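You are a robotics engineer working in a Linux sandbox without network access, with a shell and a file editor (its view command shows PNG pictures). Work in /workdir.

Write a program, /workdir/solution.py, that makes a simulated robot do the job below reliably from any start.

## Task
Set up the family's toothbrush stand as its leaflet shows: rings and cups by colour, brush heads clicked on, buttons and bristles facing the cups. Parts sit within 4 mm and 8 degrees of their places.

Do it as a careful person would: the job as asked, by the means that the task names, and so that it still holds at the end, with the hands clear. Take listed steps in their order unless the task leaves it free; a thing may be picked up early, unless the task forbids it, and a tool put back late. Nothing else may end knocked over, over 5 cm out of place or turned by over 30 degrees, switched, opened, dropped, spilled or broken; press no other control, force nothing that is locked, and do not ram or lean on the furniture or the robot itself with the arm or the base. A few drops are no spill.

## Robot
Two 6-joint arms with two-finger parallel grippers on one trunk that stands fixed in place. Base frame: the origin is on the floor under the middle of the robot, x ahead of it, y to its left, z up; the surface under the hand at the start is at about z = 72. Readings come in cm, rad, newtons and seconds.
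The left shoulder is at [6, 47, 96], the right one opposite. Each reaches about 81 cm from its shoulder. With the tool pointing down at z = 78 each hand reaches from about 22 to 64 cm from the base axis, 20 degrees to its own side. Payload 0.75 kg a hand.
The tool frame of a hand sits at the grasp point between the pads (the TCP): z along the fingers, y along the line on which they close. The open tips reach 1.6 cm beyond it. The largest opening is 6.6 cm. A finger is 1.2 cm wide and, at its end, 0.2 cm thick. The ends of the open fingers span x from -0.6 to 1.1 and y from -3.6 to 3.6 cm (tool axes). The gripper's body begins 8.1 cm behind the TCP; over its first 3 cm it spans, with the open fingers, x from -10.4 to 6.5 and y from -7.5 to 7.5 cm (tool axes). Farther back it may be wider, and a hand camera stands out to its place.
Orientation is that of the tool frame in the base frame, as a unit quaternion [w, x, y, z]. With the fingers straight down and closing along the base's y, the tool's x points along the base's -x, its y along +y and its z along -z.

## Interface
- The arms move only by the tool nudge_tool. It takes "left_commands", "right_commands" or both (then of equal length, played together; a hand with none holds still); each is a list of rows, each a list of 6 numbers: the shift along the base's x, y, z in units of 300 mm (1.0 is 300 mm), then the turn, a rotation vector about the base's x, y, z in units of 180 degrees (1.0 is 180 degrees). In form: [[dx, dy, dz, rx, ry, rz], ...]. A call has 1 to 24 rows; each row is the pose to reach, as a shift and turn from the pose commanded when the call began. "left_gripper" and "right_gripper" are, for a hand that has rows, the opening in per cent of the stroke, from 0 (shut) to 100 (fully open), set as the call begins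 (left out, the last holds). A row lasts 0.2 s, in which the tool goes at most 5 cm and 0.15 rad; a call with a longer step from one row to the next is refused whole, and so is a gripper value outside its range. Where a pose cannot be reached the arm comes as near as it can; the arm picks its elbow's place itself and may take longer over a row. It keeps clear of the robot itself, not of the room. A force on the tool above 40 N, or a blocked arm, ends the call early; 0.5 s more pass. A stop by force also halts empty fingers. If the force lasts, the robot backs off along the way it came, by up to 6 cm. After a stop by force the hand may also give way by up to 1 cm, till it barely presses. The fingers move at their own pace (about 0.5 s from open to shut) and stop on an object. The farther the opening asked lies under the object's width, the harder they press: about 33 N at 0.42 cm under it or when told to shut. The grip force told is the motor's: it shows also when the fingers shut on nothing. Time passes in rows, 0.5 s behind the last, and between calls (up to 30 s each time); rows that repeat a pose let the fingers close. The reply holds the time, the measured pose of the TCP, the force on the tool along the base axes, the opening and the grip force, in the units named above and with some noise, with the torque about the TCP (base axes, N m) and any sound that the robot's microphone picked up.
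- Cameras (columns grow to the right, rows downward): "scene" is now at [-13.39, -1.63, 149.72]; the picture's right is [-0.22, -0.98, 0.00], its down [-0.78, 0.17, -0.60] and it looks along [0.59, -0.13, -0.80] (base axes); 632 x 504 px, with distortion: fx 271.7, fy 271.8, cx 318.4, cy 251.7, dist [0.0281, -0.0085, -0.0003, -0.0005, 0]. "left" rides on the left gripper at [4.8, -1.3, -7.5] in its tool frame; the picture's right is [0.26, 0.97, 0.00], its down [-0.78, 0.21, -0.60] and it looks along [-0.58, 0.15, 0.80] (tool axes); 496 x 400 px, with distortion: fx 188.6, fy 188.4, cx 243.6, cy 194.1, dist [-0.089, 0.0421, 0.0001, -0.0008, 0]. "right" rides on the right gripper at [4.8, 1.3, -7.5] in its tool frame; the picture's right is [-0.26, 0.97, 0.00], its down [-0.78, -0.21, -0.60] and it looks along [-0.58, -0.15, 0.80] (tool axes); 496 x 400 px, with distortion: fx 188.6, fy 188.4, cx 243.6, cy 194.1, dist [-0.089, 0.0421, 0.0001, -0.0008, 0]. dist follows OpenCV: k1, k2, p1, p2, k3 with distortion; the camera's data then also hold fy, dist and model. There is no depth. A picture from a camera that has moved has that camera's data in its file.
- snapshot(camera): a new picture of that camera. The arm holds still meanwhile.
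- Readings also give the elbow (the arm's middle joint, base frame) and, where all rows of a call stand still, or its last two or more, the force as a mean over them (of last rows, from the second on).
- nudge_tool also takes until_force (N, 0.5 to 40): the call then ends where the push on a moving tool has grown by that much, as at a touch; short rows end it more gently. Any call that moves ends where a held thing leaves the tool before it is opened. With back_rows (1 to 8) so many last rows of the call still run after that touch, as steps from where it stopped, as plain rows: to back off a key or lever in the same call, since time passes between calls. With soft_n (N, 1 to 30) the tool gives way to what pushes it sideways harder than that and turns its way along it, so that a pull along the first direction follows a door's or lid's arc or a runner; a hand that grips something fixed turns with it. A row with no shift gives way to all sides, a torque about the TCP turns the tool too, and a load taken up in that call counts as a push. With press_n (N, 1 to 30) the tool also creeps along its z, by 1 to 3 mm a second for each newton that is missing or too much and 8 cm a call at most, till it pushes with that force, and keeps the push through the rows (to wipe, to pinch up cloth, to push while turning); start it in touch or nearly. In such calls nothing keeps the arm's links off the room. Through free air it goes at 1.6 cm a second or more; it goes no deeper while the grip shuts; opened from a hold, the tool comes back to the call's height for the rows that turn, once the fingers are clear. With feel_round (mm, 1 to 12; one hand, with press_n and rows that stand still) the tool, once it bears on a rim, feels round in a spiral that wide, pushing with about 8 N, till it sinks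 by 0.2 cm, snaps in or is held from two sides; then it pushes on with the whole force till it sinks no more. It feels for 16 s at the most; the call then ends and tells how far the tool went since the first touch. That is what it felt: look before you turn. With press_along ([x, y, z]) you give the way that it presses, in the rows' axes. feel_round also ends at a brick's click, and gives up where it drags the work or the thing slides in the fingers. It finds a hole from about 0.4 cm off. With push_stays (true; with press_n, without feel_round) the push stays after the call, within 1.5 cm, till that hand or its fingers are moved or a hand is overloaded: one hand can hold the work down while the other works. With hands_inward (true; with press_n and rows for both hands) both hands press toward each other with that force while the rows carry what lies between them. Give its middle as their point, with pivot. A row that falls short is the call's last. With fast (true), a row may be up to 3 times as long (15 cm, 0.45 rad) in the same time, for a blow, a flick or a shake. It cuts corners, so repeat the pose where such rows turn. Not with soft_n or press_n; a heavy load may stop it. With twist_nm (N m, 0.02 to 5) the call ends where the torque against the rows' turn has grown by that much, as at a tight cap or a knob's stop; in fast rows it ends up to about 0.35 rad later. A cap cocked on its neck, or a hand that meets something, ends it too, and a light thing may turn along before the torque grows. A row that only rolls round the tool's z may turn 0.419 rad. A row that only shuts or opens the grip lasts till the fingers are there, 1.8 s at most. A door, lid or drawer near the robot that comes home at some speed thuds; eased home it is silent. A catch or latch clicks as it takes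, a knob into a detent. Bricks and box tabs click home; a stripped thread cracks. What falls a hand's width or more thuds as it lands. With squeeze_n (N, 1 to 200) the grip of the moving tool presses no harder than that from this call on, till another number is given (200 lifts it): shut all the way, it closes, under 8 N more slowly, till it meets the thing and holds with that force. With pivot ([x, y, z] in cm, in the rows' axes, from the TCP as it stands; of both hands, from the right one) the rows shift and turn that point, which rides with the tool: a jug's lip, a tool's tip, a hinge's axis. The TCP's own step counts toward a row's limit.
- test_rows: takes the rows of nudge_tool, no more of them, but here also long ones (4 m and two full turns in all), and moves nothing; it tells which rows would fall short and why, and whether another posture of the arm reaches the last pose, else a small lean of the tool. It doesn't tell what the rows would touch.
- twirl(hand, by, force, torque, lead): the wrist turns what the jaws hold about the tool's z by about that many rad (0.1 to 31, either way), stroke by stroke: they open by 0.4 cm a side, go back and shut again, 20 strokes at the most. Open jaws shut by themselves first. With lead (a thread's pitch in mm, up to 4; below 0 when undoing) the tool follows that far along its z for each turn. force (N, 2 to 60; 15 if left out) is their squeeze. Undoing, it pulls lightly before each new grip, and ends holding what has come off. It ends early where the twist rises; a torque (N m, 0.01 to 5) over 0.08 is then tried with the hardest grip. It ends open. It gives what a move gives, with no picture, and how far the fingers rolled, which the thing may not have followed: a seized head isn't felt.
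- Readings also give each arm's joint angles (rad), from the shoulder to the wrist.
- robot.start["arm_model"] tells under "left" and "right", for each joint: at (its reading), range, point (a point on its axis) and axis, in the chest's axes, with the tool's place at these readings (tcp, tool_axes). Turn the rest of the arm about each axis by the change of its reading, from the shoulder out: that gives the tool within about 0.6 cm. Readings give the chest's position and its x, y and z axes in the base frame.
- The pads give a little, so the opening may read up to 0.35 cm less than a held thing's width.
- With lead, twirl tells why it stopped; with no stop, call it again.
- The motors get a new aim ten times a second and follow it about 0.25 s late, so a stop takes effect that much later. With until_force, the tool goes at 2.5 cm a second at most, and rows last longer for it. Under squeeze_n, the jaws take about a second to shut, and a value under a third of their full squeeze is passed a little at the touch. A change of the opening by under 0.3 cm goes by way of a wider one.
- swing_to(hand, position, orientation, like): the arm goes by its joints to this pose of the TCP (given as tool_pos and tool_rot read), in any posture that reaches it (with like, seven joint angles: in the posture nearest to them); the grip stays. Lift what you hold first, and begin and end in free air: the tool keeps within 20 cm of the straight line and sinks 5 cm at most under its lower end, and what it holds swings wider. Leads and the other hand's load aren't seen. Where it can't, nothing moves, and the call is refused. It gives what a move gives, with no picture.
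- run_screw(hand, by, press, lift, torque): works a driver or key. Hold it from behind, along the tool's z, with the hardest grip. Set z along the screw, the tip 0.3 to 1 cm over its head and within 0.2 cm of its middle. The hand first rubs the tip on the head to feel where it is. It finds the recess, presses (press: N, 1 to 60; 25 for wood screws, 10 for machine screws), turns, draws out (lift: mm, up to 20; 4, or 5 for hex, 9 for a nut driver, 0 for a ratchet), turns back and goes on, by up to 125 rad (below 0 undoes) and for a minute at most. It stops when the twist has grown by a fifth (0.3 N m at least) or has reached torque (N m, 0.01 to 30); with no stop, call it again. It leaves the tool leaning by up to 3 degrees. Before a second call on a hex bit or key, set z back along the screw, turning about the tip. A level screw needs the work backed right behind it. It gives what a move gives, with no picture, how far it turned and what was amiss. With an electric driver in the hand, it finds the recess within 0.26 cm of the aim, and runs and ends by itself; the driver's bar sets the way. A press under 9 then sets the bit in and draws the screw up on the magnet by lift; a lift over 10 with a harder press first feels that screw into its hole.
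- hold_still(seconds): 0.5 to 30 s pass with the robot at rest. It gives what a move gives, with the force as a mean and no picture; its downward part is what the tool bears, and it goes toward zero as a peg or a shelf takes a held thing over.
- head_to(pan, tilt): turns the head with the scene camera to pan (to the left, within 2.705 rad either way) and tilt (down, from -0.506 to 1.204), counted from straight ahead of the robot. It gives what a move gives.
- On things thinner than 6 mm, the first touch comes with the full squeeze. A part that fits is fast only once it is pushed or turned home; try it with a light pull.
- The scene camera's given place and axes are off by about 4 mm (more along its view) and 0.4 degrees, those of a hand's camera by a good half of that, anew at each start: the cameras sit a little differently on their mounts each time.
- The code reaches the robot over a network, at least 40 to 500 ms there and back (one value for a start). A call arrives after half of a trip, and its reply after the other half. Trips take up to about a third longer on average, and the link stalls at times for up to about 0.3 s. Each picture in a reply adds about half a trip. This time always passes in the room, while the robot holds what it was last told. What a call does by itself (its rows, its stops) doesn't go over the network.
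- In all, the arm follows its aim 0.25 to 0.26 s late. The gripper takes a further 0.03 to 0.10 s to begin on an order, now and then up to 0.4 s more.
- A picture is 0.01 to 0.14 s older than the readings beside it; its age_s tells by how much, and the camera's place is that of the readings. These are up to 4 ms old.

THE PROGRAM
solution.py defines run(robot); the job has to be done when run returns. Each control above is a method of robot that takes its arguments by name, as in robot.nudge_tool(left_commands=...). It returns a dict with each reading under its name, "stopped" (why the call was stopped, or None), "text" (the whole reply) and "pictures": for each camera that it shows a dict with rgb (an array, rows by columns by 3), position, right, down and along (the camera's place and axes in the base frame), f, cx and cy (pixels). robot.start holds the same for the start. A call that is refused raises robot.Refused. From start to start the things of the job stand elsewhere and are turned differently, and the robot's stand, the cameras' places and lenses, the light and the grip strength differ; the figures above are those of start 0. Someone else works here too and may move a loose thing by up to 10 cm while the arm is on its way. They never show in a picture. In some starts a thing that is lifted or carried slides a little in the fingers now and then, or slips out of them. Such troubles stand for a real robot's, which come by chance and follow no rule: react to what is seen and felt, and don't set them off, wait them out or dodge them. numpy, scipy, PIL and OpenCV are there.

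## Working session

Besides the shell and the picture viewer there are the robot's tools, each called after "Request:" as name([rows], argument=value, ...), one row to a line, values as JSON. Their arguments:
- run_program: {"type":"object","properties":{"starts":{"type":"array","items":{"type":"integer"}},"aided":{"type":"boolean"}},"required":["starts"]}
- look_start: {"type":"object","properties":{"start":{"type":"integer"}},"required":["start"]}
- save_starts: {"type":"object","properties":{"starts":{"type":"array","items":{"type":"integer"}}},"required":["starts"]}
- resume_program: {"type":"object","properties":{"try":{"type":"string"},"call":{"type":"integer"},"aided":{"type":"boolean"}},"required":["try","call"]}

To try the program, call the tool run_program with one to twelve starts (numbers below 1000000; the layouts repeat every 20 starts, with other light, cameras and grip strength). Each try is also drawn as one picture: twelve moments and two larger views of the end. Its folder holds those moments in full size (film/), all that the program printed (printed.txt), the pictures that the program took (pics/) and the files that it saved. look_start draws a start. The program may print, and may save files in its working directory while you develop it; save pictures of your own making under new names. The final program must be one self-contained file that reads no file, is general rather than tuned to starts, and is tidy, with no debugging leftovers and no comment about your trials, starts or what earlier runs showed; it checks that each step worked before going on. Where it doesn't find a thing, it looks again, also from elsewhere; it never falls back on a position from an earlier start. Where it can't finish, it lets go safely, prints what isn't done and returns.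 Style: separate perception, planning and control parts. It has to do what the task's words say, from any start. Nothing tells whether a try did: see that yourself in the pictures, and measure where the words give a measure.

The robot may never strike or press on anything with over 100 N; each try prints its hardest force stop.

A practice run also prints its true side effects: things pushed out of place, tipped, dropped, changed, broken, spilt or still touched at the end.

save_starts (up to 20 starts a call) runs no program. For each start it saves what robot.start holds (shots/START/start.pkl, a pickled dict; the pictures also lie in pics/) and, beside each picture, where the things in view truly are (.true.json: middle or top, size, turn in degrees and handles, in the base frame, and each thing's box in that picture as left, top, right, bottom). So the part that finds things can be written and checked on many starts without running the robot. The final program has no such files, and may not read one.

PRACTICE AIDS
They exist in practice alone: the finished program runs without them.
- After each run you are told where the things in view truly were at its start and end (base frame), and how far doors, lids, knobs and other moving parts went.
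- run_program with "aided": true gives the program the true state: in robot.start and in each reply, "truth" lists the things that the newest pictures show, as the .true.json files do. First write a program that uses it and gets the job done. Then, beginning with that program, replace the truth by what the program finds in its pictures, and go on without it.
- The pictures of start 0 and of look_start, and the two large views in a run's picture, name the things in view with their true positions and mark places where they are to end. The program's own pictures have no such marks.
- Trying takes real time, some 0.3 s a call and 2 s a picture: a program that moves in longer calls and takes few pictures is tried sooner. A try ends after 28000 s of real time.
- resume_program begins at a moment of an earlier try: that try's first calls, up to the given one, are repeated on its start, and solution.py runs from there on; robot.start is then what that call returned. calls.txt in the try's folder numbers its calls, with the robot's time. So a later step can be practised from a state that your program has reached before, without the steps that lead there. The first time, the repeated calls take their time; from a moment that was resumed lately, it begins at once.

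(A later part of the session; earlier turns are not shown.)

```bash
cd /workdir; cat src/g_control.py; cat dev/t116.py; cat dev/t115.py; cat dev/t117.py; cat dev/t98.py
```

```text
# ======================================================================================
# Control
# ======================================================================================

class Arm:
    """One arm's state, and the aims that make up for its sag and for the play of its sticking joints."""

    PLAY = np.array([4.3, 11.5, 8.3, 2.3, 1.9, 3.7]) / 1000
    SAG = np.array([0, 0.17, 0.17, 0.8, 0.43, 0.8]) / 1000
    STIFFNESS = np.array([100, 260, 235, 50, 100, 50]) * 100

    def __init__(self, side, start):
        self.side, self.hand = side, 1 if side == "left" else -1
        self.model = Chain(start["arm_model"][side], make_pose(start["chest position"], np.transpose(start["chest axes"])))
        self.read(start)
        self.eye = Eye(start["pictures"][side], self.model, self.model.forward(self.reading))
        self.aim, self.bias = self.reading.copy(), np.zeros(6)
        self.part = self.in_hand = self.gripped = None

    def read(self, reply):
        self.angles = reply[self.side + "_joint angles"]
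        q = np.array(self.angles)[Chain.JOINTS]
        self.reading = self.model.refine(make_pose(reply[self.side + "_tool_pos"], self.model.forward(q)[:3, :3]), q)
        self.opening, self.force = reply[self.side + "_opening"], np.array(reply[self.side + "_contact_force"])

    @property
    def chain(self):
        return self.eye.chain

    @property
    def joints(self):
        return self.reading + self.eye.zeros

    @property
    def tool(self):
        return self.chain.forward(self.joints)

    def screens(self, near):
        """What of this arm hides things from a camera; from afar its rough bulk will do."""
        hand = Hand(self.tool, self.opening)
        return [Balls(arm_balls(self.chain, self.joints)), hand if near else Balls(hand.balls())]

    def stance(self, x, y, z, heading, tilt, roll):
        """The joint angles for a pose that is given for the left arm, in degrees, and mirrored for the right one."""
        return self.chain.solve(make_pose((x, y * self.hand, z), hand_turn(*rad([heading * self.hand, tilt, roll * self.hand]))))

    def outward(self, point):
        return unit((point - self.chain.shoulder) * LEVEL)

    def slant(self, point):
        """A way down to a point on which each of the three big joints keeps turning."""
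        return 0.4 * self.outward(point) + 0.3 * self.hand * np.cross(self.outward(point), UP) - UP

    def rest_aim(self, q):
        """The aim under which the joints rest at q, in the middle of their play."""
        tool, points, axes = self.chain.frames(q)
        weights = ((points[2], 2), (points[4], 4), (apply(tool, (-2, 0, -11)), 6))
        moment = sum(np.cross(axes, place - points)[:, 2] * (np.arange(6) < joints) for place, joints in weights)
        return q - self.eye.zeros + self.SAG * moment + self.bias

    def aims(self, path):
        """The aims that lead along a path of joint angles, and the way that each joint last turns."""
        way, aims, reached = np.zeros(6), [], self.joints
        for q in path:
            moving = np.abs(q - reached) > 3e-4
            way, reached = np.where(moving, np.sign(q - reached), way), np.where(moving, q, reached)
            aims.append(np.clip(self.rest_aim(q) + way * self.PLAY, *(self.model.limits + [0.003, -0.003]).T))
        return aims, way


class Rig:
    """The robot's controls: joint paths, the grippers and the cameras."""

    def __init__(self, robot):
        self.robot, self.thud = robot, False
        self.arms = [Arm(side, robot.start) for side in SIDES]
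        self.head = Eye(robot.start["pictures"]["scene"])
        for arm in self.arms:
            self.anchor(arm)

    def other(self, arm):
        return self.arms[arm is self.arms[0]]

    def read(self, reply):
        self.thud |= "thud" in str(reply.get("heard"))
        for arm in self.arms:
            arm.read(reply)
            if arm.part:
                arm.part.pose = arm.tool @ arm.in_hand
                arm.part.clicked |= arm.part.shape is HEAD and "snap" in str(reply.get("heard"))
        DEBUG["t"] = reply["t"]  #DBG
        return reply

    def anchor(self, arm):
        """Gives the arm a known aim where it stands; rows count from the last aim."""
        arm.aim = arm.rest_aim(arm.joints)
        pose = arm.model.forward(arm.aim)
        quaternion = np.roll(Rotation.from_matrix(pose[:3, :3]).as_quat(), 1)
        try:
            self.read(self.robot.swing_to(hand=arm.side, position=pose[:3, 3].tolist(),
                                          orientation=quaternion.tolist(), like=list(arm.angles)))
        except self.robot.Refused:
            arm.aim = arm.rest_aim(arm.joints)

    def send(self, aims, **options):
        """Plays lists of aims, one for each arm named; returns the last reply."""
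        for arm, todo in aims.items():
            aims[arm] = []
            for a, b in zip([arm.aim] + todo, todo):
                step = difference(arm.model.forward(b), arm.model.forward(a))
                count = int(max(np.linalg.norm(step[:3]) / 4.6, np.linalg.norm(step[3:]) / 0.14)) + 1
                aims[arm] += list(np.linspace(a, b, count + 1)[1:])
        length = max(map(len, aims.values()))
        for chunk in np.array_split(np.arange(length), -(-length // 24)):
            for arm, todo in aims.items():
                begin, rows = arm.model.forward(arm.aim), [todo[min(i, len(todo) - 1)] for i in chunk]
                options[arm.side + "_commands"] = [
                    (difference(arm.model.forward(q), begin) / np.repeat([30, np.pi], 3)).tolist() for q in rows]
                arm.aim = rows[-1]
            reply = self.read(self.robot.nudge_tool(**options))
            if reply.get("heard"): print("   SOUND", reply["heard"])  #DBG
            if reply["stopped"] or "out of reach" in reply["text"]:
                print("STOP", reply["stopped"], [l for l in reply["text"].split("\n") if "reach" in l])  #DBG
                for arm in aims:
                    self.anchor(arm)
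                raise Doubt(f"the arm was stopped: {reply['stopped'] or 'out of reach'}")
        return reply

    def travel(self, routes, pace=2.4, free=True):
        """Moves arms through their joint waypoints, easing in and out, at about pace cm a row."""
        paths, lengths = {}, {}
        for arm, route in routes.items():
            corners = [arm.joints] + list(route)
            paths[arm] = np.vstack([corners[:1]] + [np.linspace(a, b, 5)[1:] for a, b in zip(corners, corners[1:])])
            tools = [arm.chain.forward(q) for q in paths[arm]]
            steps = np.array([difference(b, a) for a, b in zip(tools, tools[1:])])
            costs = np.c_[np.linalg.norm(steps[:, :3], axis=1), 28 * np.linalg.norm(steps[:, 3:], axis=1),
                          20 * np.abs(np.diff(paths[arm], axis=0))].max(axis=1)
            lengths[arm] = np.r_[0, np.cumsum(costs + 1e-9)]
        rows = max(length[-1] for length in lengths.values()) / pace + 2
        legs = int(rows / 19) + 1
        ease = (1 - np.cos(np.linspace(0, np.pi, int(rows / legs) + 1)[1:])) / 2
        for leg in range(legs):
            aims, ways = {}, {}
            for arm, length in lengths.items():
                marks = (leg + ease) / legs * length[-1]
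                aims[arm], ways[arm] = arm.aims(np.array([np.interp(marks, length, q) for q in paths[arm].T]).T)
                if leg == legs - 1:
                    aims[arm] += [aims[arm][-1]] * 2 + [arm.rest_aim(paths[arm][-1])]
            self.send(aims)
        for arm, path in paths.items():
            if free:
                arm.bias = np.clip(arm.bias + 0.5 * (path[-1] - arm.joints) * np.abs(ways[arm]), -0.03, 0.03)

    def straight(self, arm, goal, pace=1.0, free=True):
        """Moves the tool along a straight line to a pose."""
        start = arm.tool
        count = int(np.linalg.norm(difference(goal, start)[:3]) / 2) + 1
        route = arm.chain.solve(np.array([between(start, goal, (i + 1) / count) for i in range(count)]))
        if not np.isfinite(route).all() or np.abs(route[-1] - arm.joints).max() > 1.2:
            raise Trouble("a straight move is out of reach")
        self.travel({arm: route}, pace, free)

    def turn(self, arm, point, angle):
        """Turns the tool about the vertical through a point."""
        turns = [upright(point, share * angle) @ make_pose(-point) for share in np.linspace(0, 1, int(abs(angle) / 0.05) + 2)[1:]]
        route = arm.chain.solve(np.array(turns) @ arm.tool)
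        if not np.isfinite(route).all():
            raise Trouble("a turn is out of reach")
        self.travel({arm: route}, 0.6, free=False)

    def shift(self, arm, shifts):
        """Shifts the aim without turning it, which the arm follows more finely than a turn."""
        start = arm.model.forward(arm.aim)
        self.send({arm: [arm.model.refine(shifted(start, shift), arm.aim) for shift in shifts]})

    def glide(self, arm, point, target):
        """Brings a point that rides with the tool down to a target, unless something holds it back.

        It comes in on a slant, on which no joint has to turn back.
        """
        way, target = arm.slant(target), target - 0.1 * arm.outward(target)
        for left in (0.75, 0.5, 0.25, 0):
            miss = target - way * left - apply(arm.tool, point)
            self.shift(arm, [miss / 2, miss] + [miss + way * 0.1, miss + way * 0.1 - UP * 0.6] * (left == 0))
            print("   glide", left, ((apply(arm.tool, point) - target + way * left) * 10).round(1), arm.force)  #DBG
            if np.linalg.norm(target - way * left - apply(arm.tool, point)) > 1.25:
                break

    def presses(self, arm, point, forces):
        """Pushes straight down at a point that rides with the tool, and yields each of the forces once it is reached."""
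        give = -arm.chain.jacobian(arm.joints, apply(arm.tool, point))[2] / arm.STIFFNESS
        rest = arm.rest_aim(arm.joints) + np.sign(give) * arm.PLAY
        before, start = apply(arm.tool, point), arm.joints  #DBG
        for force in forces:
            self.send({arm: list(np.linspace(arm.aim, rest + give * force, 4)[1:])})
            print("   press", force, ((apply(arm.tool, point) - before) * 10).round(1), arm.force, ((arm.joints - start) * 1000).round(0), arm.part.clicked)  #DBG
            yield force

    def ease_off(self, arm):
        self.send({arm: list(np.linspace(arm.aim, arm.rest_aim(arm.joints), 6)[1:])})

    def grip(self, arm, opening, squeeze=200):
        share = float(np.clip(100 * opening / STROKE, 0, 100))
        self.send({arm: [arm.aim] * (7 if opening == 0 else 3)}, squeeze_n=squeeze, **{arm.side + "_gripper": share})

    def look(self, arm=None):
        """A picture from an arm's camera, or else from the head's."""
        side = arm.side if arm else "scene"
        picture = self.robot.snapshot(camera=side)["pictures"][side]
        if not arm:
            return View(picture, self.head)
        view = View(picture, arm.eye, arm.reading, arm.opening)
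        arm.reading = view.joints
        if arm.part:
            arm.part.pose = arm.tool @ arm.in_hand
        return view
exec(open('/workdir/dev/t98.py').read().split("if __name__")[0])
import re
vec=lambda s:np.array(s.split(),float)
for run in sorted(glob.glob('runs/022_start*')):
    T=open(run+'/log.txt').read()
    L=None
    for m in re.finditer(r'^(\w+) ring \d (\w+) (\w+) \S+ (h\S+ t\S+) .*\n((?:   .*\n|STOP.*\n)*)',T,re.M):
        body=m[5];seen=re.search(r'seen (\S+) n \d+ \[(.*?)\] lean (\S+) \S+ (\d+)',body);g=re.search(r'gripped (\S+) \S+ \[(.*?)\]',body)
        if not g:continue
        call=int(seen[4]);side=m[2]
        L,arms,head,w=world_at(run,call);p=next(p for p in w.parts if p.shape is RING and p.colour==m[1])
        if lean_of(p.pose)>.2:continue
        idx=[i for i in range(call-9,call) if L[i][0]=='snapshot' and L[i][1]['camera']==side][-2:]
        V=[view_at(L,arms,head,i) for i in idx]
        f0=locate(w,p,p.pose,V[1:],.25,front=False)
        f1=Fit(RING,f0.pose,V[1:],freedom(.5,(.005,.005,0)));f1=Fit(RING,f1.pose,V[1:],freedom(.5,(.005,.005,0)))
        f2=Fit(RING,f0.pose,V,freedom(.5,(.005,.005,0)))
        tool=V[1].tool[:3,:3]
        H=re.findall(r'held (\S+) n \d+ spread \S+ \[(.*?)\]',body.split('glide')[0].split('down')[0])
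        n=[i for i,l in enumerate(re.findall(r'held|hover',body)) if l=='hover']
        tot=sum(vec(h[1]) for h in H[:n[0]]) if n else None
        print(run[-3:],m[1][0],side[0],m[4],'seen',seen[2],'| size',((f1.pose-f0.pose)[:3,3]@tool)[[0,2]].round(2),'| two',((f2.pose-f0.pose)[:3,3]@tool)[[0,2]].round(2),'%.2f'%f2.support,'| grip',g[1],g[2],'| hand',tot if tot is None else tot[[0,2]].round(2),flush=True)
exec(open('/workdir/dev/t98.py').read().split("if __name__")[0])
ims=[]
for s,call in ((105,45),(105,633),(109,745),(109,799)):
    L,arms,head,w=world_at('runs/022_start%d'%s,call);A=list(arms.values())
    print(s,'stand',w.stand[:3,3],'tray',w.tray[:3,3],w.tray_size)
    if call<100:print(compare(w,s))
    ims.append(top_map(w))
    p=next(p for p in w.parts if (p.shape is RING and p.colour=='blue' if s==105 else p.shape is TUBE));print(p.middle,w.inside_tray(p.middle),np.degrees([lean_of(p.pose),yaw_of(p.pose)]))
    pl=Planner(w,A,p)
    for name,S in (('here',pl.here),('goal',pl.sites(w.goal(p)) if s==109 else [])):
      for x in S:
        k=np.where(np.isfinite(x.bounds))[0]
        ok=[(x.best(i)) for i in k];ok=[a for a in ok if a];print(name,x.space.arm.side,len(k),len(ok),' | '.join('%.1f %s z%.1f'%(a.cost,angles(x.pose@a.grasp),apply(a.grasp,(.3,0,.3))[2]) for a in sorted(ok,key=lambda a:a.cost)[:12]))
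cv2.imwrite('/tmp/a.png',np.vstack([np.hstack(ims[:2]),np.hstack(ims[2:])]))
exec(open('/workdir/dev/t98.py').read().split("if __name__")[0])
L,arms,head,w=world_at('runs/022_start109',799);A=list(arms.values())
p=next(p for p in w.parts if p.shape is TUBE);g=w.goal(p);print(g[:3,3])
for arm in A:
  sp=Space(w,arm,without=[p]);ch=arm.chain;print(arm.side,ch.shoulder)
  for height in (3.4,4.5,6,7.5,9):
    for bite in (.3,.9):
      rows=[]
      for tilt in (35,42,50,58,66,75,82,90):
        for heading in range(-60,61,10):
          gr=make_pose(UP*height,hand_turn(rad(heading+180),rad(tilt),0))@make_pose((-.3,0,-bite));tool=g@gr
          st=[ch.strain(ch.solve(shifted(tool,UP*z))) for z in (0,LIFT+1.5)]
          if not np.isfinite(st).all():continue
          q=ch.solve(tool);wd=width_at(TUBE,gr);a=sp.access(TUBE,g,gr)
          rows.append('h%d t%d s%.1f gap%.1f head%.1f self%.2f %s'%(heading,tilt,max(st),sp.gap(q,wd+1),sp.headroom(Hand(tool,wd+1)),Hand(tool,wd).distance(apply(g,TUBE.cloud)).min(),'OK%.1f'%a.cost if a else '-'))
      print(height,bite,len(rows),' | '.join([r for r in rows if 'OK' in r][:5] or sorted(rows,key=lambda r:-float(r.split()[3][3:]))[:4]))
exec(open('/workdir/dev/lib.py').read())
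exec([l for l in open('/workdir/dev/dbg.py').read().split('\n\n\n') if l.startswith('def angles')][0])
def world_at(run,call):
    D=pickle.load(open(run+'/dumps.pkl','rb'));k=max(i for i,d in enumerate(D) if d['call']<=call);L,arms,head,w=replay(run,k);at(L,arms,call-1)
    for p,c in zip(w.parts,D[k]['clicked']):p.clicked=c
    if '019' in run:w.tray_size=w.tray_size+.25
    return L,arms,head,w
if __name__=='__main__':
  for run,call,place in (('0',351,2),('11',383,3),('11',439,3),('14',341,0),('14',248,1),('19',407,3)):
    L,arms,head,w=world_at('runs/019_start'+run,call);P=candidates(w,RING,place);t=time.time()
    for k in range(2):
        plan=plan_step(w,list(arms.values()),P,w.goal(P[0],place));tool=plan.part.pose@plan.pick.grasp;E=w.tray_edge()
        print(run,'inside %.2f lean %.0f'%(w.inside_tray(P[0].middle),np.degrees(lean_of(P[0].pose))),plan.part,plan.arm.side,plan.final,'%.1f'%plan.cost,angles(tool),'open %.1f edge gap %.2f'%(plan.pick.opening,(Hand(shifted(tool,-UP*.15),plan.pick.opening).distance(E[:,:3])-E[:,3]).min()),'%.0fs'%(time.time()-t))
        plan.part.misses.append(tool)
```

```bash
cd /workdir; export OMP_NUM_THREADS=1 OPENBLAS_NUM_THREADS=1; time python3 dev/t116.py 2>&1 | tail -45; sed -n 1,140p src/bb_shapes.py
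```

```text
100 p l h170 t25 seen  0.25 -0.17  0.   | size [ 0.02 -0.08] | two [-0.05  0.08] 0.75 | grip 2.24  0.9 -1.1 -1.  | hand [0.   0.18]
100 g r h-150 t15 seen -0.01 -0.04  0.04 | size [ 0.1  -0.36] | two [ 0.09 -0.33] 0.68 | grip 3.32 -1.4 -1.  -9.2 | hand None
100 g r h-0 t0 seen -0.   -0.07  0.07 | size [ 0.09 -0.25] | two [-0.23  0.48] 0.73 | grip 2.3 -0.4 -2.9 -1.1 | hand None
100 g r h120 t35 seen  0.02 -0.11  0.04 | size [ 0.05 -0.21] | two [-0.01 -0.05] 0.81 | grip 2.22 -1.3  1.   0.  | hand [ 0.03 -0.21]
100 y r h10 t35 seen -0.14  0.01  0.05 | size [ 0.07 -0.28] | two [-0.02 -0.07] 0.81 | grip 2.33 -0.2  0.9 -0.6 | hand [0.01 0.21]
103 p l h180 t15 seen  0.04 -0.12 -0.08 | size [-0.03  0.14] | two [-0.05  0.17] 0.73 | grip 2.25  0.1  0.7 -1.1 | hand [0.12 0.06]
103 b l h-120 t34 seen 0.   0.06 0.03 | size [ 0.02 -0.05] | two [-0.03  0.08] 0.75 | grip 2.19 -0.7  0.8 -0.  | hand [0.15 0.06]
103 y r h80 t24 seen -0.03 -0.05  0.19 | size [ 0.09 -0.27] | two [ 0.   -0.09] 0.76 | grip 2.2  0.7 -0.4 -0.9 | hand [ 0.08 -0.09]
104 b l h-110 t31 seen -0.08 -0.04  0.12 | size [ 0.04 -0.14] | two [-0.04  0.04] 0.74 | grip 2.21 -0.7  1.  -0.5 | hand [-0.1  -0.26]
104 y r h-0 t19 seen  0.15  0.24 -0.04 | size [-0.02  0.07] | two [-0.04  0.1 ] 0.75 | grip 2.28 -0.3 -1.2  0.1 | hand [-0.09  0.35]
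105 p r h110 t42 seen  0.11 -0.15 -0.17 | size [-0.02  0.12] | two [-0.12  0.4 ] 0.72 | grip 0.01 -1.1  0.1 -1.2 | hand None
105 g r h110 t2 seen -0.01 -0.01  0.02 | size [ 0.04 -0.14] | two [-0.   -0.04] 0.79 | grip 2.21 -0.   0.1 -1.  | hand None
105 g r h-20 t35 seen -0.02 -0.08 -0.03 | size [-0.05  0.18] | two [-0.14  0.4 ] 0.79 | grip 2.16  0.6 -0.7 -1.1 | hand [-0.17  0.49]
108 g r h10 t50 seen -0.16 -0.05  0.08 | size [-0.01 -0.19] | two [-0.01 -0.18] 0.65 | grip 2.23 -0.2  0.7 -0.7 | hand [-0.05  0.21]
108 y r h30 t42 seen -0.08 -0.07  0.01 | size [ 0.02 -0.08] | two [ 0.02 -0.11] 0.70 | grip 2.21 -1.3  0.  -0.7 | hand [-0.03  0.01]
109 g r h-30 t42 seen -0.21  0.1  -0.04 | size [-0.02  0.09] | two [-0.06  0.19] 0.70 | grip 0.0  0.4 -1.5 -0.6 | hand None
109 g r h-50 t35 seen -0.06  0.02  0.03 | size [ 0.05 -0.19] | two [-0.05  0.05] 0.70 | grip 2.21 -0.4 -0.7 -0.2 | hand [-0.13 -0.28]
109 b l h-30 t35 seen -0.02 -0.02  0.04 | size [ 0.07 -0.22] | two [-0.   -0.06] 0.78 | grip 2.28  0.7  1.  -0.1 | hand [ 0.03 -0.13]
111 p l h0 t11 seen -0.01  0.11  0.06 | size [ 0.03 -0.11] | two [-0.01 -0.02] 0.77 | grip 2.32  0.1  0.8 -0.2 | hand [-0.07 -0.05]
111 g l h-10 t35 seen -0.14  0.1   0.02 | size [ 0.04 -0.16] | two [-0.06  0.1 ] 0.81 | grip 2.23 -0.5  1.5 -0.2 | hand [-0.08 -0.05]
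111 b l h-0 t25 seen -0.08  0.1   0.01 | size [ 0.02 -0.07] | two [-0.03  0.06] 0.76 | grip 2.27 -1.7  1.5 -0.3 | hand [-0.04 -0.02]
111 y l h-170 t19 seen  0.15 -0.01  0.07 | size [ 0.05 -0.2 ] | two [-0.03  0.04] 0.73 | grip 3.97 -2.8 -0.4 -5.8 | hand None
111 y l h0 t1 seen -0.01  0.07  0.02 | size [ 0.02 -0.06] | two [-0.05  0.07] 0.80 | grip 2.31 -0.2 -0.1  1.4 | hand None
111 y r h101 t35 seen  0.02 -0.15  0.01 | size [ 0.05 -0.14] | two [-0.02 -0.  ] 0.80 | grip 2.18  0.3 -1.1 -1.3 | hand [-0.05  0.16]
114 p l h0 t0 seen -0.    0.    0.03 | size [-0.07  0.22] | two [-0.06  0.19] 0.81 | grip 2.18 1.3 0.  0.5 | hand None
114 p l h-120 t25 seen 0.03 0.14 0.02 | size [ 0.05 -0.2 ] | two [-0.04 -0.  ] 0.77 | grip 2.19  0.  -1.7  1.4 | hand [-0.31  0.15]
114 g l h-20 t42 seen -0.13  0.07  0.05 | size [-0.   -0.16] | two [-0.   -0.15] 0.69 | grip 2.28  0.1  0.1 -0.2 | hand [-0.02 -0.12]
114 b l h-150 t25 seen 0.13 0.08 0.01 | size [ 0.04 -0.14] | two [-0.03  0.03] 0.73 | grip 2.27 -1.3  0.7  0.  | hand [-0.21 -0.03]
114 y r h40 t35 seen -0.   -0.08  0.05 | size [ 0.08 -0.28] | two [-0.01 -0.05] 0.79 | grip 2.18 -0.3  0.4 -0.5 | hand [-0.05 -0.12]
115 p l h0 t25 seen 0.01 0.14 0.03 | size [ 0.05 -0.19] | two [-0.   -0.07] 0.73 | grip 2.26  0.1 -0.3 -0.6 | hand [ 0.02 -0.06]
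115 g l h-20 t42 seen -0.03  0.07  0.02 | size [ 0.02 -0.09] | two [-0.01 -0.03] 0.77 | grip 2.23  0.9  0.3 -0.6 | hand [ 0.05 -0.25]
115 b l h-110 t33 seen -0.01 -0.03  0.07 | size [ 0.03 -0.09] | two [-0.04  0.06] 0.75 | grip 2.22 -1.8 -0.4 -0.6 | hand [-0.22 -0.35]
119 p l h40 t25 seen 0.07 0.11 0.06 | size [ 0.12 -0.39] | two [ 0.02 -0.15] 0.75 | grip 2.26  1.3  1.6 -0.5 | hand [ 0.04 -0.15]
119 g l h-30 t35 seen 0.12 0.01 0.05 | size [ 0.06 -0.24] | two [ 0.01 -0.13] 0.76 | grip 2.28 -0.   1.7 -1.6 | hand [ 0.02 -0.15]
119 b l h-40 t25 seen 0.11 0.06 0.04 | size [ 0.07 -0.27] | two [-0.02 -0.05] 0.77 | grip 2.26 -0.4  0.9 -1.4 | hand [ 0.07 -0.1 ]


# ======================================================================================
# The shapes of the parts and of the gripper
# ======================================================================================

def circle(centre, radius, count=36):
    """Points of a level circle, and their tangents."""
    angle = (np.arange(count) + 0.5) * 2 * np.pi / count
    spoke = np.c_[np.cos(angle), np.sin(angle), np.zeros(count)]
    return centre + radius * spoke, np.cross(UP, spoke)


def line(a, b, count):
    a, b = np.array(a, float), np.array(b, float)
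    share = (np.arange(count)[:, None] + 0.5) / count
    return a + (b - a) * share, np.tile(unit(b - a), (count, 1))


def join(curves):
    return tuple(np.vstack(part) for part in zip(*curves))


class Shape:
    """A stack of oval sections along z, with its foot at the origin and its front toward +x.

    A section is (z, radius) or (z, half depth, half width, forward offset).  rims are the
    circles (z, radius) and seams the straight lines that show as edges besides the outline.
    plain is the range of z in which the shape is smooth and of one colour.
    """

    def __init__(self, kind, sections, rims=(), seams=(), bore=None, step=0.25, plain=(0, 99), mark=None):
        self.kind, self.bore, self.plain, self.mark = kind, bore, plain, mark
        self.sections = np.array([s if len(s) == 4 else (s[0], s[1], s[1], 0) for s in sections], float)
        self.height = self.sections[-1, 0]
        self.radius = (self.sections[:, 1:3].max(axis=1) + np.abs(self.sections[:, 3])).max()
        self.middle = UP * self.height / 2
        self.extent = np.hypot(self.radius, self.height / 2)
        rows, slopes = [], []
        for low, high in zip(self.sections, self.sections[1:]):
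            if high[0] - low[0] > 0.3 and low[0] < plain[1]:
                count = max(3, int((high[0] - low[0]) / step))
                rows += [low + (high - low) * (i + 0.7) / (count + 0.4) for i in range(count)]
                slopes += [(high - low) / (high[0] - low[0])] * count
        self.rows, self.slopes = np.array(rows), np.array(slopes)
        self.creases = join([circle(UP * z, r, int(16 + 14 * r)) for z, r in rims] + [line(*s) for s in seams])
        self.cloud = self.skin(np.linspace(0, self.height, int(self.height / 0.6) + 2), int(4 + 7 * self.radius))

    def section_at(self, z):
        return [np.interp(z, self.sections[:, 0], self.sections[:, i]) for i in (1, 2, 3)]

    def skin(self, heights, count):
        angle = np.arange(count) * 2 * np.pi / count
        depth, width, offset = (v[:, None] for v in self.section_at(np.asarray(heights)))
        x, y = offset + depth * np.cos(angle), width * np.sin(angle)
        return np.stack([x, y, np.asarray(heights)[:, None] + 0 * x], -1).reshape(-1, 3)

    def distance(self, points):
        """About how far points lie outside the shape, taken as filled."""
        z = points[..., 2]
        best = np.inf
        for level in (z, z - 0.8):
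            level = np.clip(level, 0, self.height)
            depth, width, offset = self.section_at(level)
            x, y = points[..., 0] - offset, points[..., 1]
            side = np.hypot(x, y) * (1 - 1 / np.maximum(np.hypot(x / depth, y / width), 1e-6))
            side = np.where(side > 0, np.minimum(side, np.hypot(x, np.maximum(np.abs(y) - width, 0))), side)
            gap = np.abs(z - level)
            best = np.minimum(best, np.where(gap > 0, np.hypot(np.maximum(side, 0), gap), side))
        return best

    def contains(self, points, hollow, skin=0.04):
        z = points[..., 2]
        depth, width, offset = self.section_at(z)
        x, y = points[..., 0] - offset, points[..., 1]
        solid = (z > skin) & (z < self.height - skin) & (np.hypot(x / (depth - skin), y / (width - skin)) < 1)
        if hollow and self.bore:
            solid &= np.hypot(x, y) > np.interp(z, *zip(*self.bore)) + skin * (z > self.bore[0][0])
        return solid

    def hides(self, points, eye):
        """Which of the points the shape hides from the eye; both in the shape's frame."""
        way = unit(eye - points)
        reach = 2 * self.extent * np.linspace(0.1, 1, 40) ** 2
        own = np.linalg.norm(points - self.middle, axis=1).max() < self.extent + 0.1
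        if not own:
            level = np.maximum((way[:, :2] ** 2).sum(axis=1), 1e-6)
            nearest = np.clip(-(points[:, :2] * way[:, :2]).sum(axis=1) / level, 0, None)
            reach = nearest[:, None] + np.linspace(-1, 1, 15) * self.radius / np.sqrt(level)[:, None]
            reach = np.clip(reach, 0.15, np.linalg.norm(eye - points, axis=1)[:, None])
        return self.contains(points[:, None] + way[:, None] * np.atleast_2d(reach)[..., None], own).any(axis=1)

    def outline(self, eye):
        """Where the sight lines from the eye graze the shape: points and tangents."""
        z, depth, width, offset = self.rows.T
        _, d_depth, d_width, d_offset = self.slopes.T
        angle = np.linspace(0, 2 * np.pi, 49)[:, None]
        cos, sin, rise = np.cos(angle), np.sin(angle), eye[2] - z
        facing = (width * cos * (eye[0] - offset - depth * cos - (d_offset + d_depth * cos) * rise)
                  + depth * sin * (eye[1] - width * sin - d_width * sin * rise))
        k, i = np.nonzero(facing[:-1] * facing[1:] < 0)
        at = (k + facing[k, i] / (facing[k, i] - facing[k + 1, i])) * 2 * np.pi / 48
        cos, sin = np.cos(at), np.sin(at)
        points = np.c_[offset[i] + depth[i] * cos, width[i] * sin, z[i]]
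        return points, unit(np.c_[d_offset[i] + d_depth[i] * cos, d_width[i] * sin, np.ones(len(i))])

    def edges(self, eye):
        points, tangents = join([self.outline(eye), self.creases])
        seen = ~self.hides(points, eye)
        return points[seen], tangents[seen]


class Mark:
    """Patches of another colour that tell a part's front.

    Patches and what may hide them are studs that point forward (back, front, y, z, radius).  tone rates
    pixels from 0 to 1 as being of the mark, within a window (half width, half height, distance from the axis).
    slide: how far along the axis the mark may lie from where the part's outline puts it.
    """

    def __init__(self, patches, others, window, tone, slide):
        self.studs = np.array(patches + others, np.float32)
        self.patches, self.window, self.tone, self.slide = len(patches), window, tone, slide
        self.middle = UP * self.studs[:self.patches, 3].mean()

    def seen(self, eye, points):
        """Whether the sight lines through the points first meet a patch; all in the part's frame."""
        back, front, y, z, radius = (self.studs - np.r_[eye[0], eye, 0]).astype(np.float32).T[..., None, None]
        dx, dy, dz = np.moveaxis(points - eye + 1e-6, -1, 0).astype(np.float32)
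        square = dy * dy + dz * dz
        nearest = (y * dy + z * dz) / square
        depth = nearest ** 2 - (y * y + z * z - radius ** 2) / square
        half = np.sqrt(np.maximum(depth, 0))
        enter = np.maximum(nearest - half, np.minimum(back / dx, front / dx))
        enter[(depth < 0) | (enter > np.minimum(nearest + half, np.maximum(back / dx, front / dx)))] = np.inf
        return enter[:self.patches].min(axis=0) < enter[self.patches:].min(axis=0)


def darkness(rgb):
    light = rgb.sum(axis=-1)
real	0m9.132s
user	0m8.249s
sys	0m0.764s
```

```bash
cd /workdir; sed -n 140,369p src/bb_shapes.py; grep -h "gripped" runs/022_start10[0-4]/log.txt | head -30
```

```text
    light = rgb.sum(axis=-1)
    return 2.2 - 2.8 * light / np.percentile(light + 1, 80, axis=0)


def blueness(rgb):
    blue = (rgb[..., 2] - rgb[..., 0]) / (rgb[..., 0] + 100)
    return 1.8 * blue / max(np.percentile(blue, 96), 0.05) - 0.15


class Stand:
    """The stand, with its origin at the mouth of the middle socket and the cups' wells toward -x."""

    PLACES = (12.35, 5.15, -5.15, -12.35)
    SOCKET_FLOOR, DECK, WELL_FLOOR, TRAY, TABLE = -1.7, -1.0, -1.6, -2.3, -3.2
    FRONT, LABELS, WELLS, STEP, BACK, HALF_WIDTH = -11.3, -10.0, -6.4, -2.9, 2.8, 16.0
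    middle = np.array([-3.0, 0, 0])

    def __init__(self):
        curves = [circle((0, 0, 0), 1.77)]
        for y in self.PLACES:
            curves += [circle((0, y, 0), 1.57), circle((0, y, 0), 1.96), circle((self.WELLS, y, self.DECK), 2.5)]
            corners = [(self.LABELS + 0.6 * a, y + 2.2 * b, self.DECK) for a, b in ((1, 1), (1, -1), (-1, -1), (-1, 1))]
            curves += [line(a, b, 8) for a, b in zip(corners, corners[1:] + corners)]
        self.creases = join(curves)

    def top(self, points, margin=0.0):
        x, inside = points[..., 0], np.abs(points[..., 1]) < self.HALF_WIDTH + margin
        inside &= (x > self.FRONT - margin) & (x < self.BACK + margin)
        return np.where(inside, np.where(x > self.STEP - margin, 0, self.DECK), -np.inf)

    def edges(self, eye):
        return self.creases


COLOURS = ("blue", "pink", "green", "yellow")
STAND = Stand()
SHOULDER, NECK_TOP, CLICK, CAP = 11.8, 12.7, 0.9, 2.5
BUTTON = Mark([(1.15, 1.28, -0.02, 8.3, 0.5)], [(-1.1, 1.1, 0, 8.3, 1.2)], (0.95, 1.0, 0.8), darkness, 0.08)
BRISTLES = Mark([(0.2, 1.04, y, z, 0.15) for y in (-0.3, 0, 0.3) for z in (6.2, 6.9)],
                [(0.2, 1.04, y, 6.55, 0.15) for y in (-0.3, 0, 0.3)] + [(0.2, 1.04, y, z, 0.15) for y in (-0.15, 0.15) for z in (5.85, 7.25)]
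                + [(-0.3, 0.2, 0, z, 0.6) for z in (5.95, 6.5, 7)], (1.7, 1.5, 0), blueness, 0.4)
HANDLE = Shape("handle", [(0, 1.27), (8, 1.27), (10.4, 1.245), (SHOULDER - 0.1, 1.19), (SHOULDER, 1.15), (SHOULDER + 0.01, 0.69),
                          (NECK_TOP - 0.1, 0.69), (NECK_TOP, 0.55), (NECK_TOP + 0.01, 0.18), (14.4, 0.18)],
               rims=[(0.03, 1.26), (SHOULDER - 0.03, 1.19), (SHOULDER + 0.02, 0.69), (NECK_TOP - 0.03, 0.63)], mark=BUTTON)
RING = Shape("ring", [(0, 1.16), (0.9, 1.16)], rims=[(0.02, 1.15), (0.88, 1.15), (0.8, 0.72)],
             bore=[(0, 0.72), (0.8, 0.72), (0.9, 0.82)], step=0.2)
HEAD = Shape("head", [(0, 0.69), (1.85, 0.69), (3, 0.54), (4.1, 0.33), (5.3, 0.29), (5.5, 0.8, 0.6, 0.5), (7.3, 0.8, 0.6, 0.5),
                      (7.6, 0.25)], rims=[(0.02, 0.68)], step=0.2, plain=(0, 5.3), mark=BRISTLES)
TUBE = Shape("tube", [(0, 1.5), (CAP, 1.5), (4, 1.42, 1.56, 0), (8, 0.92, 1.9, 0), (12.7, 0.1, 2.25, 0)],
             rims=[(0.02, 1.49), (CAP, 1.5)], seams=[((0, -2.1, 12.7), (0, 2.1, 12.7), 16)], step=0.35, plain=(CAP, 12.7))
CUP = Shape("cup", [(0, 2.25), (7.8, 2.9)], rims=[(0.02, 2.24), (7.77, 2.9), (7.8, 2.72)],
            bore=[(0.3, -1), (0.31, 2.1), (7.8, 2.72)], step=0.3)


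class Hand:
    """The gripper at a pose, as convex pieces."""

    FINGER = [[(x, y, 1.55) for x in (-0.12, 0.87) for y in (0, 0.15)]
              + [(1.45, 0, -1.2), (-0.65, 0, -1.2), (2.05, 0.35, -4.1), (1.95, 2.35, -3.9), (-1.6, 0.5, -6.1), (-1.6, 2.5, -6.1)],
              [(x, y, z) for x, z in ((2, -4), (2.5, -4.5), (2.7, -5.1), (2.5, -5.7), (2, -6.1), (-1, -6)) for y in (0.45, 2.5)],
              [(x, y, z) for x in (-1.5, 2) for y in (0.6, 2.65) for z in (-6, -8.5)]]
    PAD = [(x, y, z) for x in (-0.6, 0.9) for y in (0, 0.25) for z in (1.55, -1.2)]
    BODY = [((-3.2, 2.7), (-7.5, 7.5), (-8.1, -12)), ((-3.5, 3.5), (-4, 4), (-12, -16)),
            ((-12.4, -3), (-2.5, 2.5), (-9, -15)), ((2.7, 6.5), (-3, 3), (-7.3, -10.5))]

    def __init__(self, tool, opening):
        self.tool, self.back = tool, inverse(tool)
        self.planes, self.firsts, corners = self.pieces(round(opening, 1))
        self.corners, self.opening = apply(tool, corners), opening

    def balls(self):
        """Balls (x, y, z, radius) that cover the hand."""
        balls = [(0.3, side * (self.opening / 2 + y), z, r) for side in (-1, 1) for y, z, r in ((0.3, 0, 1.6), (1, -3, 2.3), (1.5, -6.5, 3))]
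        balls = np.array(balls + [(0, y, -10, 4.3) for y in (-5, 0, 5)] + [(4.6, 0, -9, 3.9), (-6, 0, -12, 4.5), (-10, 0, -12, 4.5), (0, 0, -15, 4.5)])
        return np.c_[apply(self.tool, balls[:, :3]), balls[:, 3]]

    @classmethod
    def fingers(cls, opening, more=()):
        return [(np.array(piece) + [0, opening / 2, 0]) * [1, side, 1] for piece in cls.FINGER + list(more) for side in (-1, 1)]

    @classmethod
    @cache
    def pieces(cls, opening):
        pieces = cls.fingers(opening, [cls.PAD]) + [np.array(list(itertools.product(*box))) for box in cls.BODY]
        planes = [np.unique(ConvexHull(piece).equations.round(4), axis=0) for piece in pieces]
        return np.vstack(planes), np.cumsum([0] + [len(p) for p in planes[:-1]]), np.vstack(pieces)

    def heights(self, points):
        return apply(self.back, points) @ self.planes[:, :3].T + self.planes[:, 3]

    def distance(self, points):
        return np.maximum.reduceat(self.heights(points), self.firsts, axis=1).min(axis=1)

    def hides(self, points, eye):
        a, b = self.heights(points) - 0.08, self.heights(eye[None]) - 0.08
        cut = a / (a - b + 1e-9)
        enter = np.maximum.reduceat(np.where(a > 0, np.where(b > 0, 2, cut), 0), self.firsts, axis=1)
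        leave = np.minimum.reduceat(np.where((b > 0) & (a <= 0), cut, 1), self.firsts, axis=1)
        return (enter < leave).any(axis=1)


class Balls:
    """Something bulky, such as an arm, as balls (x, y, z, radius)."""

    def __init__(self, balls):
        self.centres, self.radii = balls[:, :3], balls[:, 3]

    def hides(self, points, eye):
        way, offsets = points - eye, self.centres - eye
        share = np.clip(way @ offsets.T / (way ** 2).sum(axis=1)[:, None], 0, 1)
        return (np.linalg.norm(share[..., None] * way[:, None] - offsets, axis=-1) < self.radii).any(axis=1)


# ======================================================================================
# What is known of the table
# ======================================================================================

class Part:
    """A thing of the job.  Its pose is None while it isn't found; place is its index on the stand.

    It is seated once it was seen to sit in its place, studied if its front was seen from close by before
    it was put there, and faint if a mere glance can't tell that it is there.  misses are the tool poses
    at which the fingers failed to get hold of it, and views those that tell best how a ring leans.
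    """

    def __init__(self, shape, colour, pose=None, place=None):
        self.shape, self.colour, self.pose, self.place = shape, colour, pose, place
        self.seated = self.clicked = self.studied = self.faint = False
        self.misses, self.views = [], []

    def __str__(self):
        return self.shape.kind if self.colour == "pale" else f"{self.colour} {self.shape.kind}"

    @property
    def middle(self):
        return apply(self.pose, self.shape.middle)

    @property
    def cloud(self):
        return apply(self.pose, self.shape.cloud)

    def distance(self, points):
        return self.shape.distance(apply(inverse(self.pose), points))

    def hides(self, points, eye):
        back = inverse(self.pose)
        return self.shape.hides(apply(back, points), apply(back, eye))


class World:
    """The stand, the tray, the parts, and points on everything else that stands about."""

    def __init__(self):
        self.stand = self.tray = self.tray_size = None
        self.clutter = self.pins = np.zeros((0, 3))
        self.parts = ([Part(HANDLE, "pale") for _ in COLOURS] + [Part(RING, c, place=i) for i, c in enumerate(COLOURS)]
                      + [Part(HEAD, "pale") for _ in COLOURS] + [Part(TUBE, "orange", place=0)]
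                      + [Part(CUP, c, place=i) for i, c in enumerate(COLOURS)])

    def known(self, *but):
        return [part for part in self.parts if part.pose is not None and part not in but]

    def seated(self, shape, place):
        return next((p for p in self.parts if p.shape is shape and p.seated and p.place == place), None)

    def assign(self, part, place):
        for other in self.parts:
            if other.shape is part.shape and other.place == place:
                other.place = None
        part.place = place

    def bearer(self, part):
        """The handle that a ring or a head goes on."""
        return self.seated(HANDLE, part.place) if part.shape in (RING, HEAD) else None

    def fixed(self, part):
        """A part and what turns with it."""
        return [part, self.bearer(part)] if part.clicked else [part]

    def has_place(self, shape, place):
        """Whether all that has to be on a place before this shape is there."""
        return place is not None and all(self.seated(below, place) for below in {RING: [HANDLE], HEAD: [HANDLE, RING]}.get(shape, []))

    def stack(self, part):
        """A part and the seated parts that make one brush with it, from the bottom up."""
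        shapes = (HANDLE, RING, HEAD) if part.shape in (HANDLE, RING, HEAD) else (part.shape,)
        return list(filter(None, (part if shape is part.shape else self.seated(shape, part.place) for shape in shapes)))

    def unseat(self, part):
        """Takes back that a part, and what sits on it, is in its place."""
        stack = self.stack(part)
        for each in stack[stack.index(part):]:
            each.seated = False

    def on_stand(self, points, margin=0.0):
        return np.isfinite(STAND.top(apply(inverse(self.stand), points), margin))

    def inside_tray(self, points):
        """How far within the tray's edge the points lie."""
        return (self.tray_size - np.abs(apply(inverse(self.tray), points)[..., :2])).min(axis=-1)

    def tray_edge(self):
        """Balls (x, y, z, radius) along the tray's edge."""
        corners = np.c_[(self.tray_size - 0.2) * [(1, 1), (-1, 1), (-1, -1), (1, -1), (1, 1)], np.full(5, -0.3)]
        points = apply(self.tray, join([line(a, b, 100) for a, b in itertools.pairwise(corners)])[0])
        return np.c_[points, np.full(len(points), 0.28)]

    def ground(self, points, margin=0.0):
        """The height of the table, the tray or the stand under the points."""
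        below = np.where(self.inside_tray(points) > -margin, STAND.TRAY, STAND.TABLE)
        return self.stand[2, 3] + np.maximum(below, STAND.top(apply(inverse(self.stand), points), margin))

    def hides(self, points, eye):
        """Points in a socket or a well are out of sight."""
        return points[:, 2] < self.stand[2, 3] + STAND.top(apply(inverse(self.stand), points)) - 0.25

    def goal(self, part, place=None, bearer=None):
        """Where a part comes to rest, by the pose of what bears it: its handle or else the stand.

        A head that has yet to click on is lined up with its handle, for from then on they turn as one.
        """
        place = part.place if place is None else place
        if part.shape in (RING, HEAD):
            handle = self.seated(HANDLE, place).pose if bearer is None else bearer
            if part.shape is HEAD and not part.clicked:
                return upright(apply(handle, UP * (NECK_TOP + CLICK)), yaw_of(handle))
            return upright(apply(handle, UP * (SHOULDER if part.shape is RING else NECK_TOP)), yaw_of(self.stand) + np.pi)
        y = STAND.PLACES[place]
        foot = {HANDLE: (0, y, STAND.SOCKET_FLOOR), TUBE: (0, 0, STAND.SOCKET_FLOOR), CUP: (STAND.WELLS, y, STAND.WELL_FLOOR)}
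        return (self.stand if bearer is None else bearer) @ upright(foot[part.shape], np.pi)
   gripped 2.45 2.5 [-0.8  0.4 -1.1] 52
   gripped 2.45 2.54 [ 0.3 -0.4  0.3] 120
   gripped 2.49 2.54 [-0.7 -0.3 -1. ] 164
   gripped 2.46 2.54 [-0.6  0.7 -0. ] 288
   gripped 2.24 2.32 [ 0.9 -1.1 -1. ] 335
   gripped 3.32 2.32 [-1.4 -1.  -9.2] 387
Setback: the green ring wasn't gripped.
   gripped 2.3 2.32 [-0.4 -2.9 -1.1] 441
   gripped 2.22 2.32 [-1.3  1.   0. ] 465
   gripped 2.22 2.32 [-0.6  0.7  2.1] 512
   gripped 2.33 2.32 [-0.2  0.9 -0.6] 557
   gripped 1.25 1.38 [1.5 1.2 0.3] 611
   gripped 1.27 1.21 [-0.5  0.3 -0.5] 662
   gripped 1.19 1.38 [-0.7  0.9 -0.3] 700
   gripped 1.33 1.38 [-0.4  1.  -1.4] 759
   gripped 1.22 1.38 [-0.8  2.2 -0.5] 787
   gripped 1.25 1.09 [ 0.5  0.  -0.9] 856
   gripped 3.01 3.12 [-1.3  0.7  0.5] 902
   gripped 3.18 3.22 [-1.6  0.8 -3.1] 933
   gripped 5.33 5.51 [1.  0.6 1.4] 1050
   gripped 5.38 5.51 [-1.4 -0.8  0.3] 1087
   gripped 5.27 5.51 [0.  0.7 0.5] 1120
   gripped 5.32 5.51 [ 0.2 -0.4  0. ] 1146
   gripped 5.33 5.51 [-0.3 -0.9 -0.2] 1182
   gripped 2.47 2.54 [-0.5  0.9 -0.7] 53
   gripped 2.47 2.5 [-0.9  0.5 -1.5] 111
   gripped 2.51 2.5 [-0.8 -1.  -0.4] 164
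   gripped 2.47 2.54 [-1.5  0.3 -0.4] 193
   gripped 2.48 2.54 [-0.9  1.1 -0.8] 256
   gripped 2.25 2.32 [ 0.1  0.7 -1.1] 308
```

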